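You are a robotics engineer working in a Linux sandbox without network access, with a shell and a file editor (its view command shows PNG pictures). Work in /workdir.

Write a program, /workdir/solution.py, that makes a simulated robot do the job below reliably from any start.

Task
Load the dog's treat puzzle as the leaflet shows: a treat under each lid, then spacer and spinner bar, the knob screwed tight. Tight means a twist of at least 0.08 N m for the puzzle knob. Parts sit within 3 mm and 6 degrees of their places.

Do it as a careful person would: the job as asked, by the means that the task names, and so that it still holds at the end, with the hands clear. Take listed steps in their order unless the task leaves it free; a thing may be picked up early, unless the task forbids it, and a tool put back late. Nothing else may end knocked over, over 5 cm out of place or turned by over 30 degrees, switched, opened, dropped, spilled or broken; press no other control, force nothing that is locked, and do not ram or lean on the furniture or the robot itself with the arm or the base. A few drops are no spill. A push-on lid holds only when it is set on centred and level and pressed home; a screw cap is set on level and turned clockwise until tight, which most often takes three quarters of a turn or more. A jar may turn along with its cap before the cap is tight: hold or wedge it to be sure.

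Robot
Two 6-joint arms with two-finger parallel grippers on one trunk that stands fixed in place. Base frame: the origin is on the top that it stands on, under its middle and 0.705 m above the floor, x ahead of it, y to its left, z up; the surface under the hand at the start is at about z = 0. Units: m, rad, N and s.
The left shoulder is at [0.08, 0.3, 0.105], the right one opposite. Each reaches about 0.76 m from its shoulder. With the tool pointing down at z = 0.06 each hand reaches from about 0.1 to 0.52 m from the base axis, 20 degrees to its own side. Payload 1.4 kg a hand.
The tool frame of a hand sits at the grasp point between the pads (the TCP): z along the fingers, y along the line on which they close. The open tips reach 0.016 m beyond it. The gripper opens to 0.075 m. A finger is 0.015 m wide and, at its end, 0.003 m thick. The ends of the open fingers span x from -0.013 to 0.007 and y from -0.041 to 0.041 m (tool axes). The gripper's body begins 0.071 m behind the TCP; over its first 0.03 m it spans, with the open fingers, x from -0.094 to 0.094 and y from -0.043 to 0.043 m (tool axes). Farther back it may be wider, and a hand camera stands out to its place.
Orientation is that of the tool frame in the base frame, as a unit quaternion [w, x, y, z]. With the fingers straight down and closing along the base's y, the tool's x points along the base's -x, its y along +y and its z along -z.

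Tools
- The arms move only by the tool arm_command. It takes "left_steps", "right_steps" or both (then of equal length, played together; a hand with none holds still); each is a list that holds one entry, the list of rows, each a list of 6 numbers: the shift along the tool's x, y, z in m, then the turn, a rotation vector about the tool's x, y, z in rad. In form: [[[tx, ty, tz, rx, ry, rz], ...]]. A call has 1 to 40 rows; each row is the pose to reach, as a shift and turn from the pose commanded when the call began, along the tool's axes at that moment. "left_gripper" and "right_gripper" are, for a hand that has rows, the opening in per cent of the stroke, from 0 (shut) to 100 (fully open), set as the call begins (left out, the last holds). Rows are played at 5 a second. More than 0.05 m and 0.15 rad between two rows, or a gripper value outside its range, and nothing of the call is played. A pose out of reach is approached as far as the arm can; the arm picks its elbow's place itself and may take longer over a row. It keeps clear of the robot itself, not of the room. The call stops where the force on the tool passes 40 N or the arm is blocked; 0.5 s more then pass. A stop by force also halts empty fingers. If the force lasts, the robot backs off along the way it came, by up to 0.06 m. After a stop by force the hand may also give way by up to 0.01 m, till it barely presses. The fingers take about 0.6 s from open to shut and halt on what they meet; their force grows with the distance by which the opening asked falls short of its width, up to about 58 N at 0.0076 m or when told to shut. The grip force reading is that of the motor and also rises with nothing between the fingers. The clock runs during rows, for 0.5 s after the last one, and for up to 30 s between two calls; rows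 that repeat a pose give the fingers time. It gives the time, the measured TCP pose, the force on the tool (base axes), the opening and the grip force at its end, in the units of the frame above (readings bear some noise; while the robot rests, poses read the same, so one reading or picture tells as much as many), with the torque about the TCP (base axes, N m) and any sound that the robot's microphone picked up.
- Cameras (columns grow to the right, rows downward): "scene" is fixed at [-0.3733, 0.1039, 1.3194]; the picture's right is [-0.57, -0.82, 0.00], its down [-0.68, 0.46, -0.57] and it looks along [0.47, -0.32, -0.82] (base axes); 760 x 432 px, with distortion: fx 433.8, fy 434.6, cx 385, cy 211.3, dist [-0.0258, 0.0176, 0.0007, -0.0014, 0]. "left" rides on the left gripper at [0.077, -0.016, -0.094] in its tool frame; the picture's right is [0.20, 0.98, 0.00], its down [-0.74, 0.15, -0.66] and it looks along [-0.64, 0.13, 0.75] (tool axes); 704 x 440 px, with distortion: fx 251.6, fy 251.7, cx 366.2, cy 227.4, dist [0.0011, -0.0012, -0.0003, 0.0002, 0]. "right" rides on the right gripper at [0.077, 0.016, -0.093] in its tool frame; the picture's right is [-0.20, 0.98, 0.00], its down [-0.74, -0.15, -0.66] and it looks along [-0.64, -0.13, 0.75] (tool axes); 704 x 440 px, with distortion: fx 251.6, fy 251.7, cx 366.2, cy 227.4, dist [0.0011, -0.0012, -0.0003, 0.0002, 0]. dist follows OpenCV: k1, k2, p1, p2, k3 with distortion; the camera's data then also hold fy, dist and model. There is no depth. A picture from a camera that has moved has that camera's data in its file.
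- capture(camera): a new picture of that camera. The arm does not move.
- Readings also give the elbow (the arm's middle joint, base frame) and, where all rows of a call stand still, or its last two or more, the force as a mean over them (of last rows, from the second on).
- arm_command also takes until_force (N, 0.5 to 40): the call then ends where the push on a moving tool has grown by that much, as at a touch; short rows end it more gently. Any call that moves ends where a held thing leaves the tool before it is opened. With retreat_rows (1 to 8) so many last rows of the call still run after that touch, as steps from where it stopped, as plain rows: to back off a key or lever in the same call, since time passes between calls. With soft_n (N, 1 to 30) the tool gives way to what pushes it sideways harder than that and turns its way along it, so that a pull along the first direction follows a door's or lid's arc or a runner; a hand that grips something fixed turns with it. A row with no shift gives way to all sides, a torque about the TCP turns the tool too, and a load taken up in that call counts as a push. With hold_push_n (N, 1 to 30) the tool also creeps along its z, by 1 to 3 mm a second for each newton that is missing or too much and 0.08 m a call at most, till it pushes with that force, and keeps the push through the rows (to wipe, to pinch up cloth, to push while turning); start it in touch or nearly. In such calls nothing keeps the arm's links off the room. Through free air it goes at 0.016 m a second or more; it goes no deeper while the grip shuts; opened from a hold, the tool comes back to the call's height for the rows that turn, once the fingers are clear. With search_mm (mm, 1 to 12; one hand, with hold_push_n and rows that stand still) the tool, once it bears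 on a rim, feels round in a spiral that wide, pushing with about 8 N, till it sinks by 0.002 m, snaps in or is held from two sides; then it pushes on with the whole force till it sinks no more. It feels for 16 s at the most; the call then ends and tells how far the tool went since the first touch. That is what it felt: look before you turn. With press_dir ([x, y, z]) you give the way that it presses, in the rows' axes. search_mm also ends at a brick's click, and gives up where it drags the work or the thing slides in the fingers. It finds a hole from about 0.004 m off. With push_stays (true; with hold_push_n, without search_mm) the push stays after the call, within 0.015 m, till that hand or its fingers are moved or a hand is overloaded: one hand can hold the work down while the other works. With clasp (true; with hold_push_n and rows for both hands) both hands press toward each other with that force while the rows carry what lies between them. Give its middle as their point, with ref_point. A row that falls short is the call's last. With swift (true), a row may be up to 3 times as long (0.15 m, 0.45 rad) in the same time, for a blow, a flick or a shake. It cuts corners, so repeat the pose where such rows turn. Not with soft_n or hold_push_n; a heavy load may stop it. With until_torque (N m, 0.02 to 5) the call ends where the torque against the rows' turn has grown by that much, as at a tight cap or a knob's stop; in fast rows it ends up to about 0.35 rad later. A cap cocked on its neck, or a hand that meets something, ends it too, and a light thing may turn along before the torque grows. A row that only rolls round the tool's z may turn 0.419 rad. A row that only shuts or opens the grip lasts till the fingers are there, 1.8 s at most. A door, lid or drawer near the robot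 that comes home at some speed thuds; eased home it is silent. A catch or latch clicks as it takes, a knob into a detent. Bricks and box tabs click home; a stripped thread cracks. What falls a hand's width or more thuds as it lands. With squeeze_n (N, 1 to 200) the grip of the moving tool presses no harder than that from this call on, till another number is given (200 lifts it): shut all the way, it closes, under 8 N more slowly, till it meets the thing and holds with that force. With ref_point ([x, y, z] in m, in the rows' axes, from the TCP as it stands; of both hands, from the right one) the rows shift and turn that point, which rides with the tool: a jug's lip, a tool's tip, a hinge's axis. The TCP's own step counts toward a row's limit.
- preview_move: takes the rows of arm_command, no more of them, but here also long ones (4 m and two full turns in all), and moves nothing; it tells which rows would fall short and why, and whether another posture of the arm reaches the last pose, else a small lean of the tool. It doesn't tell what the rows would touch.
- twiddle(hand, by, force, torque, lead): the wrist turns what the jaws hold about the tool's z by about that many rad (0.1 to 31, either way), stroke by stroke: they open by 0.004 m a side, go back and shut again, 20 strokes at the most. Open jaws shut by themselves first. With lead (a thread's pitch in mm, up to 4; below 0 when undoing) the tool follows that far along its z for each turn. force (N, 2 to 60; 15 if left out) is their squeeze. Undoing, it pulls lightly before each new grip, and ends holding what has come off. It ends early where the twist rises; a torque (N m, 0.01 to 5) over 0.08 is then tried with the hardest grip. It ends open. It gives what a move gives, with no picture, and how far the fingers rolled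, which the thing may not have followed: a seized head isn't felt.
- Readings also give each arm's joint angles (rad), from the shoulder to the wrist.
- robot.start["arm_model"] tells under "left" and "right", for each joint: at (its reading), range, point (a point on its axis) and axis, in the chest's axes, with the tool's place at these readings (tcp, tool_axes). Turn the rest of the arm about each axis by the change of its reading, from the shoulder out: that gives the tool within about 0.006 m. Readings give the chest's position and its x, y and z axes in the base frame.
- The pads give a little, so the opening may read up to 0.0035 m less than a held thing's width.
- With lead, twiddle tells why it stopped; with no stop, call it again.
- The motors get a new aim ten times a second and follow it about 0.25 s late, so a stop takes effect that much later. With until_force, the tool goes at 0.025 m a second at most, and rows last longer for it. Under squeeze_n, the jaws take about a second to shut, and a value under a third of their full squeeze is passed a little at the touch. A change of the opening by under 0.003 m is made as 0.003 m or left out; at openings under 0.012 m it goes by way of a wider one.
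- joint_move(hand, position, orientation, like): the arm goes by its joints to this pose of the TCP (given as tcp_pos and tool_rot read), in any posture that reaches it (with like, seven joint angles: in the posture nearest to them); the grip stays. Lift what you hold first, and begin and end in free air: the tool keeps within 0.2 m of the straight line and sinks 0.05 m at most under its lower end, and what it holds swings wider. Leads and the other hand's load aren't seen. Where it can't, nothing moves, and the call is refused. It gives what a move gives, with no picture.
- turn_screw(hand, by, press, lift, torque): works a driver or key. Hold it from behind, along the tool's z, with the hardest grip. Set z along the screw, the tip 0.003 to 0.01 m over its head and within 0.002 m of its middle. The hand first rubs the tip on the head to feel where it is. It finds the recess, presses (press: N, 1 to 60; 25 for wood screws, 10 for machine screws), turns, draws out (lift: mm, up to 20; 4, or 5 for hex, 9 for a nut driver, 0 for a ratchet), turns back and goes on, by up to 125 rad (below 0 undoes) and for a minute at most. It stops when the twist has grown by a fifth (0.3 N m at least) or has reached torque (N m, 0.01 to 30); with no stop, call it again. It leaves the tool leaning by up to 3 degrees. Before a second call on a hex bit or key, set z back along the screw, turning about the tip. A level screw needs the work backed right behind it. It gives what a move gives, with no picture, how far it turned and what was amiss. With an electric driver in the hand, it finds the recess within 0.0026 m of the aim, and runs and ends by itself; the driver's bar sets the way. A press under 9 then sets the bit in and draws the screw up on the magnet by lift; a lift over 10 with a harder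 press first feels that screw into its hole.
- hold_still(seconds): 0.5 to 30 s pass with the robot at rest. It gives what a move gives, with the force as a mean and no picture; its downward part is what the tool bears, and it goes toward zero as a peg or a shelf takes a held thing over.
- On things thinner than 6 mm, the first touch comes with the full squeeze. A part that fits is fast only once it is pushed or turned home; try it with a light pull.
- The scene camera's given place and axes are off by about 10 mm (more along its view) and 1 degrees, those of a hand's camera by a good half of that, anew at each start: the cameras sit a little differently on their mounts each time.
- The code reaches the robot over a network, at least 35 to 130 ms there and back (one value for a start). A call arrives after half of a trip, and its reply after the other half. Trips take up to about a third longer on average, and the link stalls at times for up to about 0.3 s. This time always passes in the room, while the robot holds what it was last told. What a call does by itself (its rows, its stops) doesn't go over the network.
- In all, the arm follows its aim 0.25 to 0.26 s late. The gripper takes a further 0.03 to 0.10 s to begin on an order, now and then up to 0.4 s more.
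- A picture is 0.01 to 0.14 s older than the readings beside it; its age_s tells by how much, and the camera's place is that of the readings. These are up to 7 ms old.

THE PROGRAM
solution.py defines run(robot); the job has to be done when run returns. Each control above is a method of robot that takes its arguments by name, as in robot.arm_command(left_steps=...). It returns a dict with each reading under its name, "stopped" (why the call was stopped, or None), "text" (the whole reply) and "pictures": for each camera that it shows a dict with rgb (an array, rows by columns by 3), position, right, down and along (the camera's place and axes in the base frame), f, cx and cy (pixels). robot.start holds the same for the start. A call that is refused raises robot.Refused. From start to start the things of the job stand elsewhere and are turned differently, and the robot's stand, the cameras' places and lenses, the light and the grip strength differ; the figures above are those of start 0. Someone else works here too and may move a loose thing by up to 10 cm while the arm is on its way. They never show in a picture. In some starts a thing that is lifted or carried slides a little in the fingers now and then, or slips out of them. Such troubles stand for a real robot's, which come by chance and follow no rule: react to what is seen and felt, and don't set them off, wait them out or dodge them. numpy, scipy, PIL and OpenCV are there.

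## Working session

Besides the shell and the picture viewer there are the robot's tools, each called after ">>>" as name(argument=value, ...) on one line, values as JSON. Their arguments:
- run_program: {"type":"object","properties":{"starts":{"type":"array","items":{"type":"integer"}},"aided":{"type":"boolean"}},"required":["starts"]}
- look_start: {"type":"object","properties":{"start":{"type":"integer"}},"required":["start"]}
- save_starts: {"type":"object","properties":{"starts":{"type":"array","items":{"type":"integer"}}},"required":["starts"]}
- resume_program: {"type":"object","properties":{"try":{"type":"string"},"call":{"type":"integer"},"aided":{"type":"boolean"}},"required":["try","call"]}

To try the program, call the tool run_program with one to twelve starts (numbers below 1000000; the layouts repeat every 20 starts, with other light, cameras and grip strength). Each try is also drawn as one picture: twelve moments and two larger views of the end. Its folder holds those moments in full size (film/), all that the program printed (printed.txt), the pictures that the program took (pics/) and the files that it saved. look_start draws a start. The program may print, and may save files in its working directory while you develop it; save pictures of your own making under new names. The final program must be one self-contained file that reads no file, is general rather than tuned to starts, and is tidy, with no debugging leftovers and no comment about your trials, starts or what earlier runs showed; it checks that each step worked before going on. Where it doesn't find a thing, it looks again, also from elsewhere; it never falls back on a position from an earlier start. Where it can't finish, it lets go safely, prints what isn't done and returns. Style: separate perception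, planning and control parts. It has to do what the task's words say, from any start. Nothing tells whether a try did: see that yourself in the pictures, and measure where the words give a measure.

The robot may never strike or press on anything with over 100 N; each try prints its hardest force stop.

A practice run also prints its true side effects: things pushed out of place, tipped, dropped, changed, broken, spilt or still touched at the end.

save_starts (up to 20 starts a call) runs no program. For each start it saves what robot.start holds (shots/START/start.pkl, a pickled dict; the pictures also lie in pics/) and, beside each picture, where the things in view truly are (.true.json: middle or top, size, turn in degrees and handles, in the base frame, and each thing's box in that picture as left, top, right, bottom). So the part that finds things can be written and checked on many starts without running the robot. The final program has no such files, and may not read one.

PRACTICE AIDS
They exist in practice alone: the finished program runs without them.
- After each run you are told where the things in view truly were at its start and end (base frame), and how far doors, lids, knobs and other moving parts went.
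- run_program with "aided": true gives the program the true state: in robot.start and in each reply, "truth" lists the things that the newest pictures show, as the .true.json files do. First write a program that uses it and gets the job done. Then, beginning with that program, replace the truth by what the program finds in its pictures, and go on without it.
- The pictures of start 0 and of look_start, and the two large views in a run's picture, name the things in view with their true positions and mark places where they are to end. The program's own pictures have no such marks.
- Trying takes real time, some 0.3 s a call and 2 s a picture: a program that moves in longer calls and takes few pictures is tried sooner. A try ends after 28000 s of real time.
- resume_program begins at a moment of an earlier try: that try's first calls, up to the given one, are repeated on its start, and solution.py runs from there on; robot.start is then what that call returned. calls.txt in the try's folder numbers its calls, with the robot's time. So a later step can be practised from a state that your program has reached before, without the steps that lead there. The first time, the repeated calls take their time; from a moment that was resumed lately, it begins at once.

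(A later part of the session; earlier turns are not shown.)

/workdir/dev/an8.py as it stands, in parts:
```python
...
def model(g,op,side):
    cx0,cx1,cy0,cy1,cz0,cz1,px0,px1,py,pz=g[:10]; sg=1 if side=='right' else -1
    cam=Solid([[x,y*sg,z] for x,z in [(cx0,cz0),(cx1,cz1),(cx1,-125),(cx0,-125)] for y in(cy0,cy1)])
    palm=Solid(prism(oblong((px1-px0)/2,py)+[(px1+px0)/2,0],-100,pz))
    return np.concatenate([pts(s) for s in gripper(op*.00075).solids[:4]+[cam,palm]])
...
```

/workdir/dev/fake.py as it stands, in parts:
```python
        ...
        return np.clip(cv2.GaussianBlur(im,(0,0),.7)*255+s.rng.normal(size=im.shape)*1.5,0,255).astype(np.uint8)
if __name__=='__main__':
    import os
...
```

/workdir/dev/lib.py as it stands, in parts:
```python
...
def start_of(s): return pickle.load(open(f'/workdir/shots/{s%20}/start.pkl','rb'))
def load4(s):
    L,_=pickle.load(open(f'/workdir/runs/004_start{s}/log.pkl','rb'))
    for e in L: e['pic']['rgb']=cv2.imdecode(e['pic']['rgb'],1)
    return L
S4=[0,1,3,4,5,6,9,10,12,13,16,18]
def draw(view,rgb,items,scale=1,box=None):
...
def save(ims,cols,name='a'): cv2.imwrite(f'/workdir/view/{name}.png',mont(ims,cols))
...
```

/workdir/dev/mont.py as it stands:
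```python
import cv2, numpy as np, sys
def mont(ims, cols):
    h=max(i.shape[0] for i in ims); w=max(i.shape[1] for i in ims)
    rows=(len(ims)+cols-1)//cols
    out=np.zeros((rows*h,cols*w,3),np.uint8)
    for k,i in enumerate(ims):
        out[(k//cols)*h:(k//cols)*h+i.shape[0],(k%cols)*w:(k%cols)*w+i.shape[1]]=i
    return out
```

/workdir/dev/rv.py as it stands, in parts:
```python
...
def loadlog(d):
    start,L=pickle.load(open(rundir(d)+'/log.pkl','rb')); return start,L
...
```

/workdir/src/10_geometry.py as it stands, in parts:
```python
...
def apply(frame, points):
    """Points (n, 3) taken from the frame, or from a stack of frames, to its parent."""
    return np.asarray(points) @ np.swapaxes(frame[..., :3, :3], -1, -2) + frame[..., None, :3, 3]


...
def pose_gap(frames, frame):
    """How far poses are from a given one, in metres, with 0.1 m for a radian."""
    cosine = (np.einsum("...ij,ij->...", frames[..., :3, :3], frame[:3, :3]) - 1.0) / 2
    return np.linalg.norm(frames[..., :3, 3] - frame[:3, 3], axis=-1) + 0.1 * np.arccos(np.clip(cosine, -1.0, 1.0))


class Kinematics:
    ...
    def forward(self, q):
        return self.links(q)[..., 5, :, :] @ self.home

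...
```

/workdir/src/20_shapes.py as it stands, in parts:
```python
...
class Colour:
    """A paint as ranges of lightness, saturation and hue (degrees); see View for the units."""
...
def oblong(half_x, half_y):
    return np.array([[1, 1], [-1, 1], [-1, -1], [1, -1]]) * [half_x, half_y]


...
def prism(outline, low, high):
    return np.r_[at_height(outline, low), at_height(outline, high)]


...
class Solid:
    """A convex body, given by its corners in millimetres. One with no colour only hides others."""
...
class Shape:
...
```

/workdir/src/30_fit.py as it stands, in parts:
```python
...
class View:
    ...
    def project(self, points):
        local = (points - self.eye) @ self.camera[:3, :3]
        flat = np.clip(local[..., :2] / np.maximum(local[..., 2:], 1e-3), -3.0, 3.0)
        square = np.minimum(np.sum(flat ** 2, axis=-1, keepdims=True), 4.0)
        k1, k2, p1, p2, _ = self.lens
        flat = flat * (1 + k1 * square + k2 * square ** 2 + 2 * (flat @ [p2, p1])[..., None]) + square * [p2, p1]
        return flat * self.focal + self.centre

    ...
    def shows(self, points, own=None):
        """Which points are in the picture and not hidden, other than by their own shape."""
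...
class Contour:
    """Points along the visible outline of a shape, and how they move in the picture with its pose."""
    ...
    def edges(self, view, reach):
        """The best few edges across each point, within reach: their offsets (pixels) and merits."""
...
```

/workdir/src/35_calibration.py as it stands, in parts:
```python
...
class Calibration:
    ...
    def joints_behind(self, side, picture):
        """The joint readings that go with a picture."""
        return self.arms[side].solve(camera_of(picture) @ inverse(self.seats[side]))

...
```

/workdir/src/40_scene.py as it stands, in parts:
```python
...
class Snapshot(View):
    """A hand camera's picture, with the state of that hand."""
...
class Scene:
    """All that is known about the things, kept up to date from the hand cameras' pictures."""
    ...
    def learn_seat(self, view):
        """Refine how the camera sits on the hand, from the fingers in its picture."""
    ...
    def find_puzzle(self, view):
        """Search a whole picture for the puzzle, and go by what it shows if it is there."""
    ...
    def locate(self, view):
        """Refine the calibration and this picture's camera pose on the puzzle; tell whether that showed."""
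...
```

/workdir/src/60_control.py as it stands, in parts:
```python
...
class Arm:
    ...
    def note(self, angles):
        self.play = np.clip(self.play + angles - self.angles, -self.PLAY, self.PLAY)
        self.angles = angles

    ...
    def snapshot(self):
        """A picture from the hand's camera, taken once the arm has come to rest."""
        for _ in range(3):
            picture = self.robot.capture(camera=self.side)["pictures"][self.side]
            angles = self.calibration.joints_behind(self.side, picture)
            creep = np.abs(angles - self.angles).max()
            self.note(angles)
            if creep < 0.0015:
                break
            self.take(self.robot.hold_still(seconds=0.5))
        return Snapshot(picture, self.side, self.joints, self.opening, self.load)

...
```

```bash
cd /workdir && python - <<'E'
import re
p='src/60_control.py'; s=open(p).read()
s=s.replace("""            creep = np.abs(angles - self.angles).max()
            self.note(angles)
            if creep < 0.0015:""","""            creep = pose_gap(*self.model.forward([angles, self.angles]))
            self.note(angles)
            if creep < 1.2 * MM:""")
open(p,'w').write(s)
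E
cd dev; (timeout 560 python fake.py 0 > /tmp/f0.txt 2>&1 &) ; timeout 560 python fake.py 1 > /tmp/f1.txt 2>&1; sleep 5; grep -n -A40 "TASK round lid" /tmp/f0.txt | cut -c1-200 | head -24; tail -n 32 /tmp/f0.txt | cut -c1-200; grep -E "SETBACK|Trace|Error|Stopped|sim" /tmp/f1.txt
```

```text
134:287 374s == TASK round lid
135-287 374s   look_at [396.7 126.7 26.5] 0.18
136-289 378s   plan ('left', 0.5, 'lean', '[6.0]', '') [397.1 129.7 26.4] ev 0.94 err [0.1 -0.3 -0.6] yaw - tilt 0/0
137-291 380s   plan ('left', 0.5, 'lean', '[6.0]', '') [395.5 127.7 26.3] ev 0.95 err [-1.5 -2.3 -0.7] yaw - tilt 0/0
138-295 385s   grip w 17.0 f 5.0
139-297 387s   load True loc False hand [1.2 0.2 14.0] puz [77.0 294.5 41.0] tilt [0.1] w 17.0 err [-1.8 -2.1 -0.7] yaw - tilt 0/0
140-299 392s   load True loc True hand [1.4 0.1 13.8] puz [-49.6 61.9 29.7] tilt [0.1] w 17.0 err [-2.3 -1.8 -1.2] yaw - tilt 0/0
141-301 393s   load True loc True hand [1.5 0.4 13.5] puz [-48.9 57.2 22.4] tilt [0.5] w 17.0 err [-1.7 -5.5 -0.5] yaw - tilt 0/0
142-303 395s   load True loc True hand [1.3 0.7 13.3] puz [-51.4 60.7 21.2] tilt [0.3] w 17.0 err [-0.9 -5.7 0.4] yaw - tilt 0/1
143-307 399s   load True loc True hand [1.2 0.9 13.2] puz [-48.9 62.1 20.0] tilt [0.3] w 17.0 err [-1.2 -5.8 0.1] yaw - tilt 0/1
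144-311 402s   load True loc True hand [1.1 1.0 13.1] puz [-49.3 62.2 20.5] tilt [0.1] w 17.0 err [-1.2 -5.6 0.2] yaw - tilt 0/1
145-312 404s   lowered to 8.8 of 0.0 F [0. 0. 0.]
146-313 404s   load True loc True hand [1.1 1.1 13.0] puz [-51.4 62.0 18.2] tilt [0.3] w 17.0 err [-0.7 -5.3 0.8] yaw - tilt 0/1
147-315 406s   load True loc True hand [1.0 1.2 12.9] puz [-52.0 62.0 21.6] tilt [0.5] w 17.0 err [-0.6 -4.8 0.9] yaw - tilt 1/1
148-317 407s   load True loc True hand [1.0 1.3 12.8] puz [-47.8 62.9 20.3] tilt [0.3] w 17.0 err [-1.0 -5.3 0.3] yaw - tilt 0/1
149-321 411s   load True loc True hand [1.0 1.3 12.7] puz [-51.7 62.1 21.4] tilt [0.3] w 17.0 err [-0.6 -4.6 1.1] yaw - tilt 0/1
150-323 412s   load True loc True hand [1.0 1.3 12.7] puz [-47.7 62.3 19.7] tilt [0.3] w 17.0 err [-1.0 -4.9 0.5] yaw - tilt 0/1
151-326 415s   load True loc True hand [1.0 1.3 12.6] puz [-52.4 61.5 22.7] tilt [0.3] w 17.0 err [-0.6 -4.2 1.2] yaw - tilt 0/1
152-330 420s   lowered to 10.2 of 0.0 F [0. 0. 0.]
153-331 420s   load True loc True hand [1.0 1.4 12.6] puz [-47.7 63.1 17.8] tilt [0.2] w 17.0 err [-0.9 -5.0 0.5] yaw - tilt 0/1
154-333 421s   load True loc True hand [1.0 1.4 12.5] puz [-47.6 63.6 21.5] tilt [0.3] w 17.0 err [-0.9 -4.6 0.6] yaw - tilt 0/1
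155-336 424s   load True loc True hand [1.0 1.4 12.5] puz [-52.4 61.7 21.8] tilt [0.4] w 17.0 err [-0.6 -4.0 1.4] yaw - tilt 0/1
156-338 425s   load True loc True hand [1.0 1.4 12.4] puz [-47.1 62.7 20.1] tilt [0.3] w 17.0 err [-0.9 -4.5 0.8] yaw - tilt 0/1
157-341 428s
271 359s   load True loc True hand [3.0 0.1 12.3] puz [-51.0 -62.1 20.3] tilt [0.1] w 17.0 err [-1.4 -1.4 -0.6] yaw [0.0] tilt 0/0
275 363s   load True loc True hand [3.0 0.1 12.2] puz [-47.9 -60.8 20.8] tilt [0.1] w 17.0 err [-1.5 -1.4 -0.5] yaw [0.0] tilt 0/0
277 364s   load True loc True hand [3.0 0.1 12.2] puz [-52.0 -62.6 21.4] tilt [0.2] w 17.0 err [-1.5 -1.3 -0.5] yaw [0.0] tilt 0/0
281 368s   load True loc True hand [3.0 0.1 12.2] puz [-49.1 -62.2 21.8] tilt [0.3] w 17.0 err [-1.4 -1.4 -0.5] yaw [0.0] tilt 0/0
282 370s   lowered to -0.1 of 0.0 F [0. 0. 0.]
283 371s   lowered to -0.9 of -2.5 F [0. 0. 0.]
284 371s   load True loc True hand [3.0 0.1 12.2] puz [-50.2 -62.0 7.6] tilt [0.3] w 17.0 err [-1.4 -1.4 -0.5] yaw [0.1] tilt 0/0
287 374s   measured square lid sup 0.77 share 0.62 [0.7 0.3 -1.0] [0.7 0.3 0.2] err [-0.3 -1.1 -0.9] yaw [0.4] tilt 1/0 puzzle [315.3 -161.0 36.1] [-0.1] true [np.float64(0.317), np.float64(-0.16)] 0
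287 374s == TASK round lid
287 374s   look_at [396.7 126.7 26.5] 0.18
289 378s   plan ('left', 0.5, 'lean', '[6.0]', '') [397.1 129.7 26.4] ev 0.94 err [0.1 -0.3 -0.6] yaw - tilt 0/0
291 380s   plan ('left', 0.5, 'lean', '[6.0]', '') [395.5 127.7 26.3] ev 0.95 err [-1.5 -2.3 -0.7] yaw - tilt 0/0
295 385s   grip w 17.0 f 5.0
297 387s   load True loc False hand [1.2 0.2 14.0] puz [77.0 294.5 41.0] tilt [0.1] w 17.0 err [-1.8 -2.1 -0.7] yaw - tilt 0/0
299 392s   load True loc True hand [1.4 0.1 13.8] puz [-49.6 61.9 29.7] tilt [0.1] w 17.0 err [-2.3 -1.8 -1.2] yaw - tilt 0/0
301 393s   load True loc True hand [1.5 0.4 13.5] puz [-48.9 57.2 22.4] tilt [0.5] w 17.0 err [-1.7 -5.5 -0.5] yaw - tilt 0/0
303 395s   load True loc True hand [1.3 0.7 13.3] puz [-51.4 60.7 21.2] tilt [0.3] w 17.0 err [-0.9 -5.7 0.4] yaw - tilt 0/1
307 399s   load True loc True hand [1.2 0.9 13.2] puz [-48.9 62.1 20.0] tilt [0.3] w 17.0 err [-1.2 -5.8 0.1] yaw - tilt 0/1
311 402s   load True loc True hand [1.1 1.0 13.1] puz [-49.3 62.2 20.5] tilt [0.1] w 17.0 err [-1.2 -5.6 0.2] yaw - tilt 0/1
312 404s   lowered to 8.8 of 0.0 F [0. 0. 0.]
313 404s   load True loc True hand [1.1 1.1 13.0] puz [-51.4 62.0 18.2] tilt [0.3] w 17.0 err [-0.7 -5.3 0.8] yaw - tilt 0/1
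315 406s   load True loc True hand [1.0 1.2 12.9] puz [-52.0 62.0 21.6] tilt [0.5] w 17.0 err [-0.6 -4.8 0.9] yaw - tilt 1/1
317 407s   load True loc True hand [1.0 1.3 12.8] puz [-47.8 62.9 20.3] tilt [0.3] w 17.0 err [-1.0 -5.3 0.3] yaw - tilt 0/1
321 411s   load True loc True hand [1.0 1.3 12.7] puz [-51.7 62.1 21.4] tilt [0.3] w 17.0 err [-0.6 -4.6 1.1] yaw - tilt 0/1
323 412s   load True loc True hand [1.0 1.3 12.7] puz [-47.7 62.3 19.7] tilt [0.3] w 17.0 err [-1.0 -4.9 0.5] yaw - tilt 0/1
326 415s   load True loc True hand [1.0 1.3 12.6] puz [-52.4 61.5 22.7] tilt [0.3] w 17.0 err [-0.6 -4.2 1.2] yaw - tilt 0/1
330 420s   lowered to 10.2 of 0.0 F [0. 0. 0.]
331 420s   load True loc True hand [1.0 1.4 12.6] puz [-47.7 63.1 17.8] tilt [0.2] w 17.0 err [-0.9 -5.0 0.5] yaw - tilt 0/1
333 421s   load True loc True hand [1.0 1.4 12.5] puz [-47.6 63.6 21.5] tilt [0.3] w 17.0 err [-0.9 -4.6 0.6] yaw - tilt 0/1
336 424s   load True loc True hand [1.0 1.4 12.5] puz [-52.4 61.7 21.8] tilt [0.4] w 17.0 err [-0.6 -4.0 1.4] yaw - tilt 0/1
338 425s   load True loc True hand [1.0 1.4 12.4] puz [-47.1 62.7 20.1] tilt [0.3] w 17.0 err [-0.9 -4.5 0.8] yaw - tilt 0/1
341 428s
sim 526 s, compute 32 s, calls 385, pics 140, real 97
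```

```bash
cd /workdir/dev && python rv.py /tmp/fake0 299 301 303 271; cut -c1-200 /tmp/f1.txt | tail -n 34
```

```text
321 420s   plan ('left', 1.8, 'lean', '[12.0]', '') [467.9 393.5 15.2] ev 0.79 err [0.9 3.5 0.2] yaw [0.8] tilt 0/0
323 424s   plan ('left', 1.4, 'lean', '[12.0]', '') [468.5 391.0 15.2] ev 0.82 err [1.5 1.0 0.2] yaw [0.4] tilt 0/0
327 429s   grip w 25.0 f 5.0
329 431s   load True loc False hand [-2.7 0.3 12.4] puz [147.4 457.8 29.4] tilt [0.2] w 25.0 err [1.2 0.8 0.7] yaw [0.4] tilt 0/0
331 438s   load True loc True hand [-2.7 0.2 12.5] puz [-0.8 -0.6 80.1] tilt [0.2] w 25.0 err [3.3 0.7 -0.5] yaw [0.4] tilt 0/0
335 442s   load True loc True hand [-2.7 0.2 12.5] puz [-1.5 -0.6 71.4] tilt [0.2] w 25.0 err [3.8 1.4 -0.4] yaw [0.5] tilt 0/0
337 443s   load True loc True hand [-2.7 0.2 12.5] puz [1.7 0.8 70.2] tilt [0.3] w 25.0 err [3.3 0.5 -0.5] yaw [0.4] tilt 0/0
341 447s   load True loc True hand [-2.7 0.2 12.5] puz [-0.2 -0.5 70.1] tilt [0.0] w 25.0 err [3.4 0.6 -0.5] yaw [0.5] tilt 0/0
342 449s   lowered to 15.2 of 16.0 F [0. 0. 0.]
343 450s   lowered to -0.3 of -2.5 F [0. 0. 0.]
344 450s   load True loc True hand [-2.7 0.2 12.5] puz [-0.1 -0.0 41.8] tilt [0.1] w 25.0 err [3.6 0.6 -0.6] yaw [0.4] tilt 0/0
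347 453s   measured spinner bar sup 0.87 share 0.83 [-0.1 0.0 -0.3] [-0.1 -0.8 -0.0] err [3.3 0.6 -0.5] yaw [0.5] tilt 1/0 puzzle [320.4 -59.2 35.8] [0.4] true [np.float64(0.317), np.float64(-0.06)] 0
347 453s == TASK knob
347 453s   look_at [537.3 -536.7 13.6] 0.18
350 462s   plan ('right', 7.5, 'lean', '[20.9]', 'relay') [539.6 -539.0 12.6] ev 0.82 err [7.6 0.0 1.6] yaw - tilt 40/36
352 464s   plan ('right', 6.9, 'lean', '[20.7]', 'relay') [541.8 -536.9 12.3] ev 0.88 err [9.8 2.1 1.3] yaw - tilt 36/36
355 468s   grip w 27.0 f 5.0
357 470s   load True loc False hand [1.4 -0.1 12.7] puz [201.7 -471.4 23.2] tilt [35.2] w 27.0 err [9.1 2.2 0.3] yaw - tilt 35/36
357 470s   set_down [340.0 -420.0 20.9] [18.0]
359 473s   load True loc False hand [1.6 -0.1 12.7] puz [5.4 -355.0 6.6] tilt [18.7] w 27.0 err [8.3 -0.6 -0.5] yaw - tilt 19/19
363 478s   plan ('right', 0.5, 'lean', '[0.0]', '') [339.0 -420.2 16.9] ev 0.84 err [7.4 0.2 -0.1] yaw - tilt 0/0
365 481s   plan ('right', 0.2, 'lean', '[0.0]', '') [339.3 -418.7 16.9] ev 0.92 err [7.7 1.8 -0.1] yaw - tilt 0/0
369 485s   grip w 27.0 f 5.0
371 487s   load True loc False hand [0.7 0.0 11.0] puz [15.3 -361.4 30.9] tilt [0.1] w 27.0 err [7.7 1.9 -0.6] yaw - tilt 0/0
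373 492s   load True loc True hand [0.5 0.1 11.1] puz [-0.8 -0.9 81.0] tilt [0.3] w 27.0 err [4.1 0.9 -1.2] yaw - tilt 0/0
376 495s   load True loc True hand [0.4 0.0 11.2] puz [0.3 0.3 72.7] tilt [0.1] w 27.0 err [4.2 1.0 -1.3] yaw - tilt 0/0
377 496s   lowered to 11.6 of 4.0 F [0. 0. 0.]
378 496s   load True loc True hand [0.3 0.0 11.3] puz [0.5 -0.0 67.3] tilt [0.1] w 27.0 err [4.3 1.0 -1.5] yaw - tilt 0/0
379 517s twiddle twiddle: the twist rose
381 518s   measured knob sup 0.93 share 0.62 [0.7 -0.2 -2.0] [-0.1 -0.3 0.3] err [4.6 0.9 -2.2] yaw - tilt 0/0 puzzle [320.5 -58.7 35.8] [0.6] true [np.float64(0.317), np.float64(-0.06)] 0
385 526s END compute 32 s
                                                                                                                                                                                                        
sim 526 s, compute 32 s, calls 385, pics 140, real 97
round lid [-49.37  61.7    8.5 ] yaw -120; treat [ 42.28  62.8  -21.  ] yaw 0; square lid [-49.68 -61.83   8.5 ] yaw 0; treat [-48.43  59.5  -21.  ] yaw -90; triangular lid [43.01 60.82 17.5 ] yaw 120Traceback (most recent call last):
  File "/workdir/dev/rv.py", line 26, in <module>
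    v,e,load=logged(d,L,int(x)); items=[] if raw else [(s,T,(0,255,0) if s is not (load and load[0].shape) else (255,0,255)) for s,T in v.screens]
             ~~~~~~^^^^^^^^^^^^
  File "/workdir/dev/rv.py", line 14, in logged
    e=[e for e in L if e['ev']=='look' and e['n']<=n][-1]; p=picture(d,L,e['n']); v=Snapshot(p,e['side'],e['joints'],e['opening'],None); v.camera,v.tool,v.rgb=e['camera'],e['tool'],p['rgb']
                                                             ~~~~~~~^^^^^^^^^^^^
  File "/workdir/dev/rv.py", line 10, in picture
    c=[e for e in L if e['ev']=='call' and e['n']==n][0]; side=c['args']['camera']; p=dict(c['reply']['pictures'][side])
                                                               ~~~~~~~~~^^^^^^^^^^
KeyError: 'camera'
```

View /workdir/view/a.png

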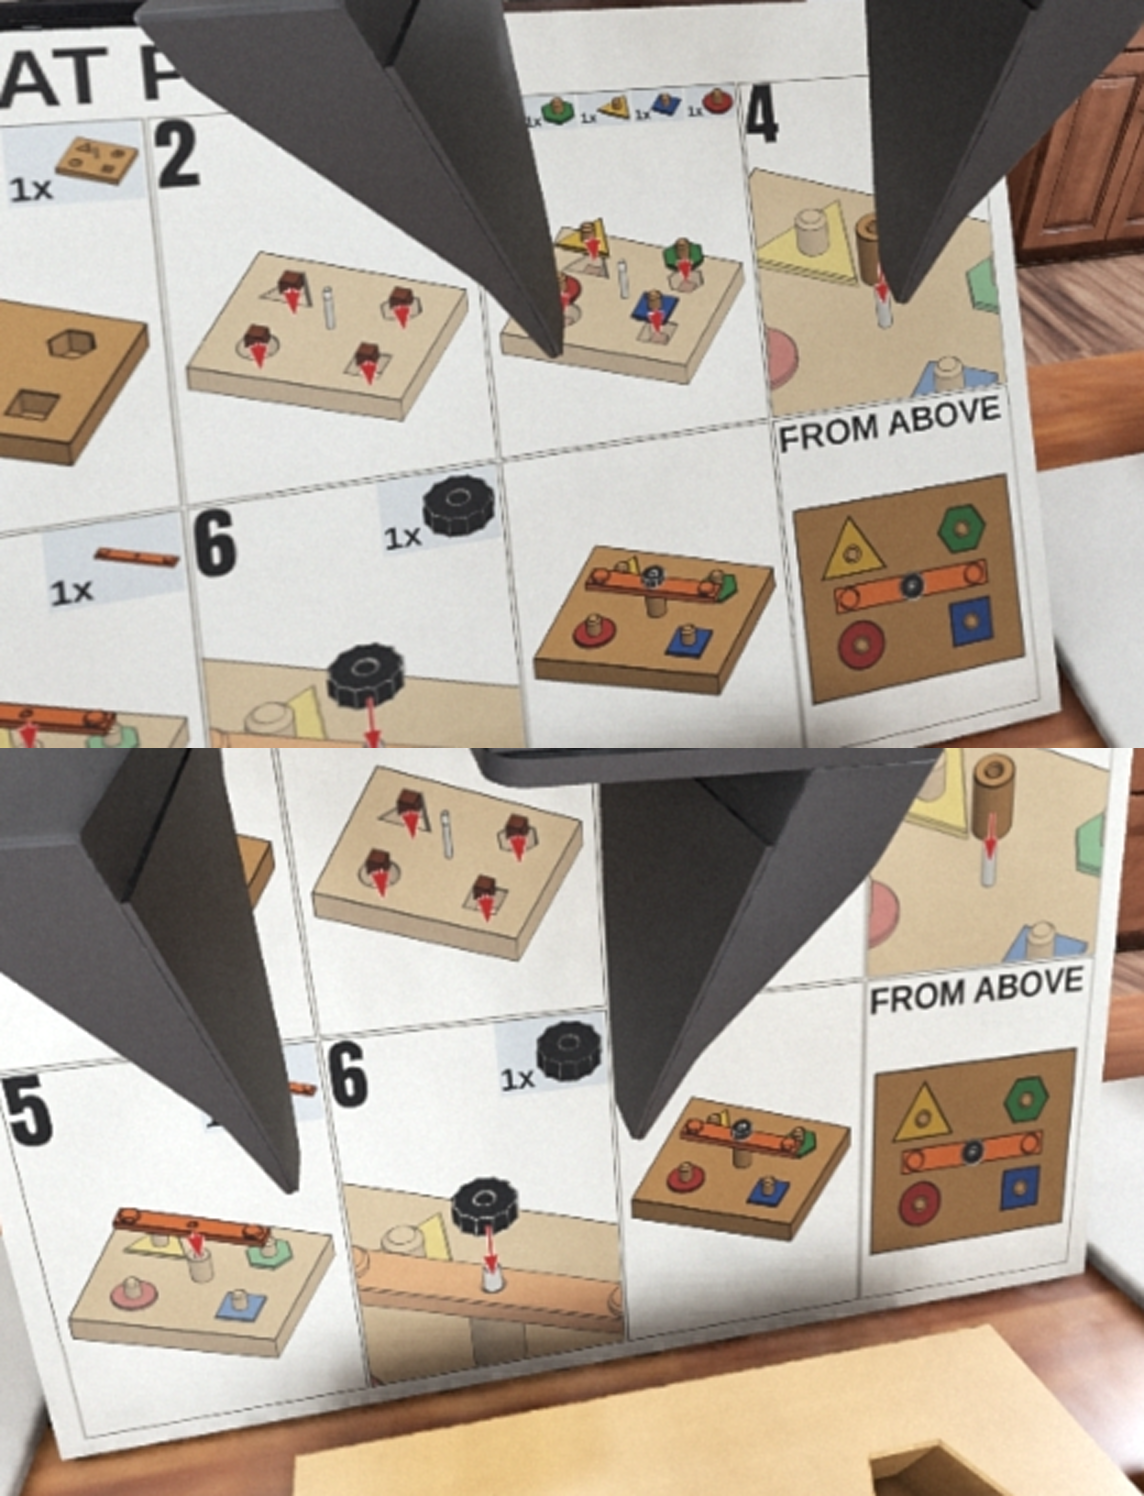

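```bash
cd /workdir/dev && python - <<'E'
from rv import *
st,L=loadlog('/tmp/fake0')
print([(e['n'],e['name']) for e in L if e['ev']=='call' and 284<e['n']<312])
print([e['n'] for e in L if e['ev']=='look' and 284<e['n']<312])
print(sum(e['name']=='hold_still' for e in L if e['ev']=='call'))
E
ls -la /tmp/fake0/log.pkl; tail -n 5 /tmp/f0.txt | cut -c1-300
```

```text
[(285, 'capture'), (286, 'arm_command'), (287, 'capture'), (288, 'arm_command'), (289, 'capture'), (290, 'arm_command'), (291, 'capture'), (292, 'arm_command'), (293, 'capture'), (294, 'hold_still'), (295, 'capture'), (296, 'hold_still'), (297, 'capture'), (298, 'hold_still'), (299, 'arm_command'), (300, 'capture'), (301, 'arm_command'), (302, 'capture'), (303, 'arm_command'), (304, 'capture'), (305, 'hold_still'), (306, 'capture'), (307, 'hold_still'), (308, 'capture'), (309, 'hold_still'), (310, 'arm_command'), (311, 'capture')]
[285, 287, 289, 291, 298, 300, 302, 309, 311]
210
-rw-r--r-- 1 agent agent 3213127 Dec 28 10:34 /tmp/fake0/log.pkl
487 573s   load True loc True hand [3.0 2.7 13.1] puz [-47.2 64.2 22.6] tilt [0.4] w 17.0 err [-0.6 -1.4 1.9] yaw - tilt 1/2
491 577s   load True loc True hand [3.0 2.7 13.1] puz [-49.9 61.4 21.4] tilt [0.2] w 17.0 err [-0.6 -1.1 1.8] yaw - tilt 0/2
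492 579s   lowered to 10.4 of 0.0 F [0. 0. 0.]
493 579s   load True loc True hand [3.0 2.7 13.1] puz [-49.3 61.9 18.7] tilt [0.0] w 17.0 err [-0.6 -1.2 1.9] yaw - tilt 0/2
495 580s   load True loc True hand [3.0 2.7 13.1] puz [-48.9 61.8 22.5] tilt [0.1] w 17.0
```

```bash
cd /workdir/dev && for i in $(seq 100); do pgrep -f fake.py >/dev/null || break; sleep 3; done; grep -E "SETBACK|Trace|Error|Stopped|sim" /tmp/f0.txt; python rv.py /tmp/fake0 299 301 303 271
```

```text
367 450s SETBACK the round lid does not go in
405 488s SETBACK the round lid does not go in
453 536s SETBACK the round lid does not go in
516 599s SETBACK the round lid does not go in
557 642s SETBACK the round lid does not go in
653 733s SETBACK the round lid does not go in
708 788s SETBACK the round lid does not go in
763 843s SETBACK the round lid does not go in
841 917s SETBACK the round lid does not go in
887 962s SETBACK the round lid does not go in
Stopped: the round lid would not go in its place. Not done: round lid, spacer, spinner bar, knob.
sim 982 s, compute 57 s, calls 899, pics 336, real 182
```

View /workdir/view/a.png

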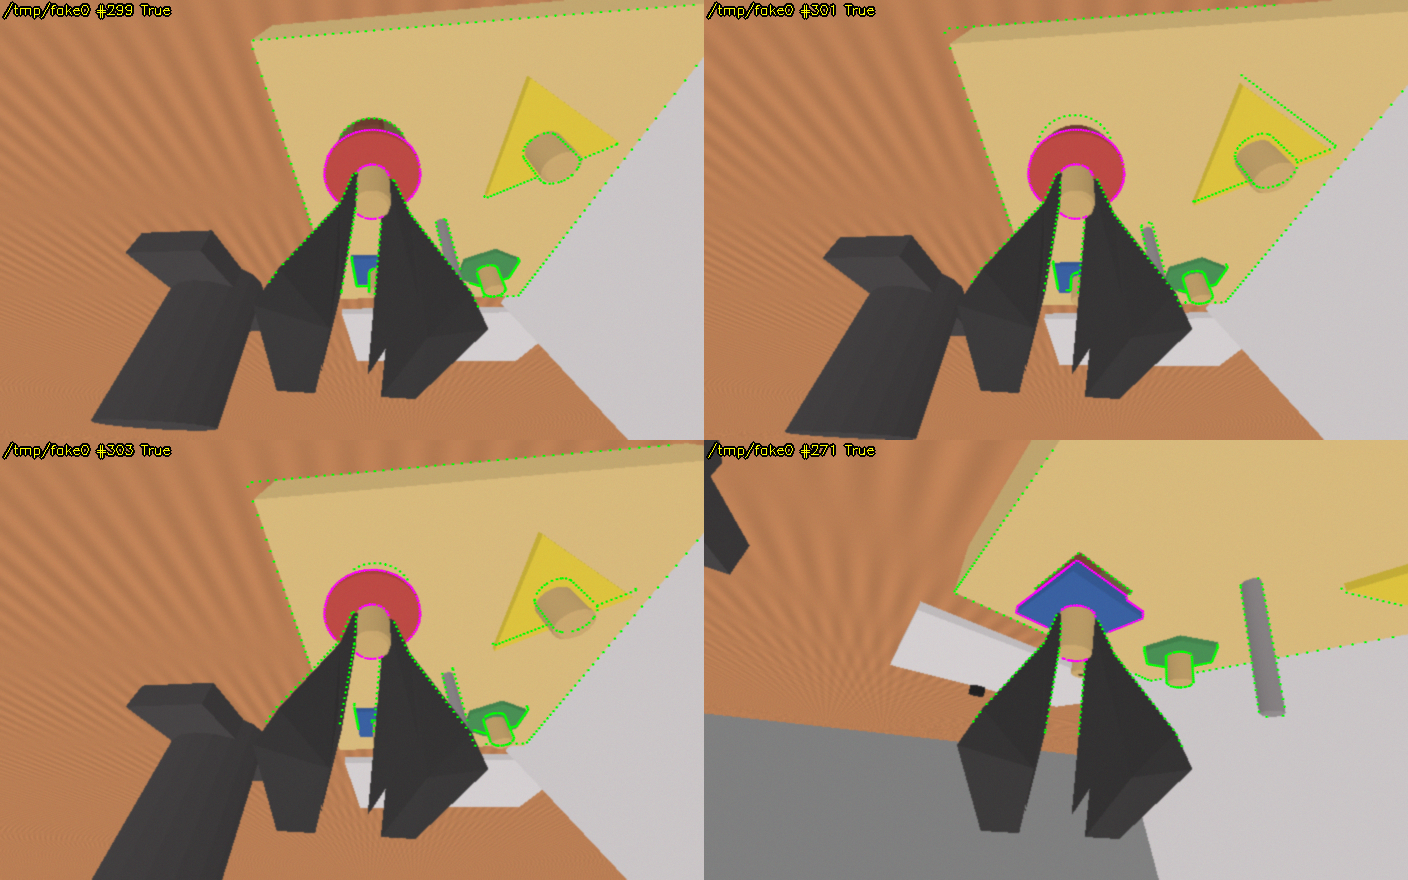

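```bash
cd /workdir/dev && cat > sv4.py <<'E'
from lib import *
def survey4(s):
    L=load4(s); sc=Scene(start_of(s)); views=[]
    for e in L:
        v=Snapshot(e['pic'],e['side'],sc.calibration.joints_behind(e['side'],e['pic']),.075,None); v.rgb=e['pic']['rgb']; v.truth=e['truth']; views.append(v); sc.learn_seat(v)
    assert any(sc.find_puzzle(v) for v in sorted(views,key=lambda v:abs(v.eye[1])))
    un=views
    for _ in range(2): un=[v for v in un if not sc.locate(v)]
    sc.stage=sc.puzzle
    return sc,views,[v for v in views if v not in un]
if __name__=='__main__':
    ims=[]
    P2=Shape([Solid(BLOCK.corners/MM,Colour((25,100),(15,70),(65,100))),POST],PUZZLE.rims)
    for s in S4[:6]:
        sc,views,ok=survey4(s)
        for v in ok:
            sc.locate(v); v.screens=[x for x in v.screens if x[0] is not PUZZLE]; c=Contour(v,P2,sc.puzzle); off,mer=c.edges(v,3)
            low=c.points[:,2]<.002; best=np.argmax(mer*(abs(off)<2.5),1); i=np.arange(len(off))
            if low.sum()>10:
                print(s,v.side,low.sum(),'bottom merit %.2f off %.2f'%(np.mean((mer*(abs(off)<2.5)).max(1)[low]),np.median(off[i,best][low])),'rim %.2f'%np.mean((mer*(abs(off)<1.5)).max(1)[c.owner==2]))
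                if len(ims)<4 and low.sum()>30 and s%2==len(ims)%2: ims.append(draw(v,v.rgb,[(P2,sc.puzzle)]))
    save(ims,2)
E
python sv4.py
```

```text
0 right 12 bottom merit 0.89 off -0.26 rim 0.89
0 right 38 bottom merit 0.94 off -1.34 rim 0.77
0 right 33 bottom merit 0.92 off -1.44 rim 0.73
0 left 61 bottom merit 0.71 off -1.03 rim 0.65
0 left 28 bottom merit 0.82 off -1.23 rim 0.76
1 right 41 bottom merit 0.88 off -0.68 rim 0.77
1 right 32 bottom merit 0.83 off -1.31 rim 0.69
1 right 34 bottom merit 0.70 off -1.68 rim 0.79
1 left 63 bottom merit 0.82 off -1.43 rim 0.70
1 left 29 bottom merit 0.82 off -1.44 rim 0.63
3 right 42 bottom merit 0.91 off -2.06 rim 0.74
3 right 33 bottom merit 0.93 off -1.76 rim 0.78
3 left 58 bottom merit 0.76 off -1.54 rim 0.72
4 right 33 bottom merit 0.71 off -0.50 rim 0.84
4 right 32 bottom merit 0.73 off -1.29 rim 0.75
4 right 33 bottom merit 0.38 off -1.93 rim 0.83
4 left 61 bottom merit 0.93 off -1.16 rim 0.67
4 left 31 bottom merit 0.93 off -1.36 rim 0.51
5 right 42 bottom merit 0.96 off -1.77 rim 0.79
5 right 43 bottom merit 0.94 off -1.66 rim 0.79
5 left 58 bottom merit 0.87 off -1.28 rim 0.66
6 right 37 bottom merit 0.91 off -1.89 rim 0.78
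6 right 45 bottom merit 0.93 off -1.88 rim 0.76
6 left 58 bottom merit 0.74 off -1.29 rim 0.64
```

View /workdir/view/a.png

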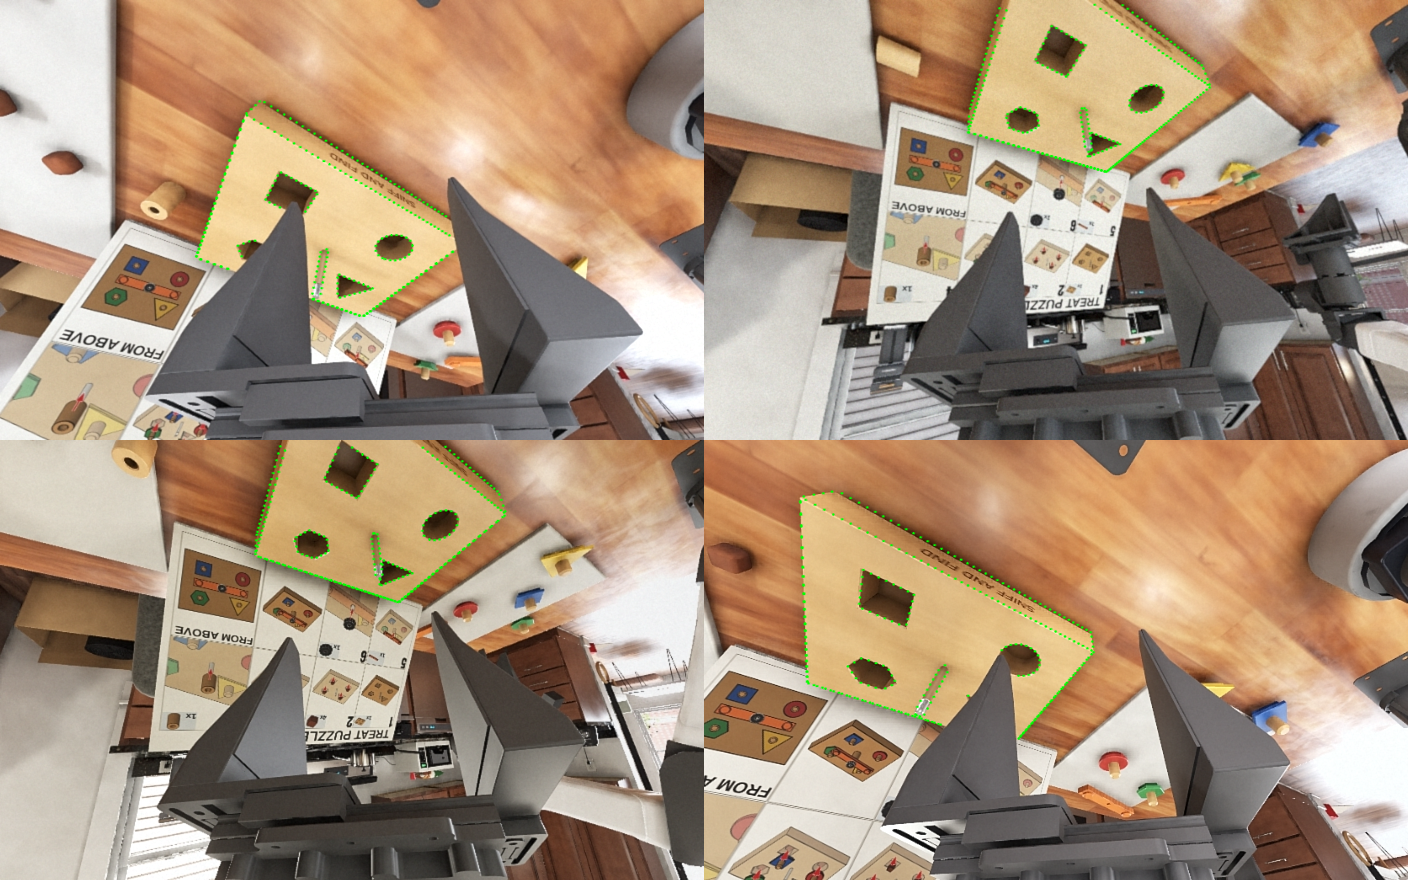

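```bash
cd /workdir/dev && cat > /tmp/t.py <<'E'
import sys; sys.path.insert(0,'/workdir/dev')
from sv4 import *
ims=[]; res={}
for s in S4[:8]:
    sc,views,ok=survey4(s)
    for v in ok:
        sc.locate(v); v.screens=[x for x in v.screens if x[0] is not PUZZLE]
        for h in (-34,-33,-32,-31):
            P2=Shape([Solid(prism(oblong(100,120),h,0),Colour((25,100),(15,70),(65,100))),POST],PUZZLE.rims)
            c=Contour(v,P2,sc.puzzle); off,mer=c.edges(v,3); low=c.points[:,2]<.0055; best=np.argmax(mer*(abs(off)<2.5),1); i=np.arange(len(off))
            if low.sum()>10: res.setdefault(h,[]).append(np.median(off[i,best][low]))
        p=apply(sc.puzzle,[[0,0,.03]])
        if len(ims)<8 and v.shows(apply(sc.puzzle,[[0,0,0.002],[0,0,.06]])).all() and np.linalg.norm(p-v.eye)<.21:
            c=v.project(p)[0]; im=draw(v,v.rgb,[],4,(c[0]-45,c[1]-55,90,110))
            for z in (0,36,48,61):
                q=(v.project(apply(sc.puzzle,[[0,0,z*MM]]))[0]+.5-[c[0]-45,c[1]-55])*4; cv2.circle(im,tuple(q.astype(int)),2,(0,0,255),-1)
            ims.append(im)
print({h:(np.mean(r),np.std(r)) for h,r in res.items()}); save(ims,4)
E
python /tmp/t.py
```

```text
{-34: (np.float64(-0.5601396963501876), np.float64(0.2335166036862301)), -33: (np.float64(-0.13851190963703972), np.float64(0.17393028316710676)), -32: (np.float64(0.2917209548228933), np.float64(0.17803690399959993)), -31: (np.float64(0.6987946180026449), np.float64(0.24172150014201182))}Traceback (most recent call last):
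  File "/tmp/t.py", line 18, in <module>
    print({h:(np.mean(r),np.std(r)) for h,r in res.items()}); save(ims,4)
                                                              ~~~~^^^^^^^
  File "/workdir/dev/lib.py", line 23, in save
    def save(ims,cols,name='a'): cv2.imwrite(f'/workdir/view/{name}.png',mont(ims,cols))
                                                                         ~~~~^^^^^^^^^^
  File "/workdir/dev/mont.py", line 3, in mont
    h=max(i.shape[0] for i in ims); w=max(i.shape[1] for i in ims)
ValueError: max() iterable argument is empty
```

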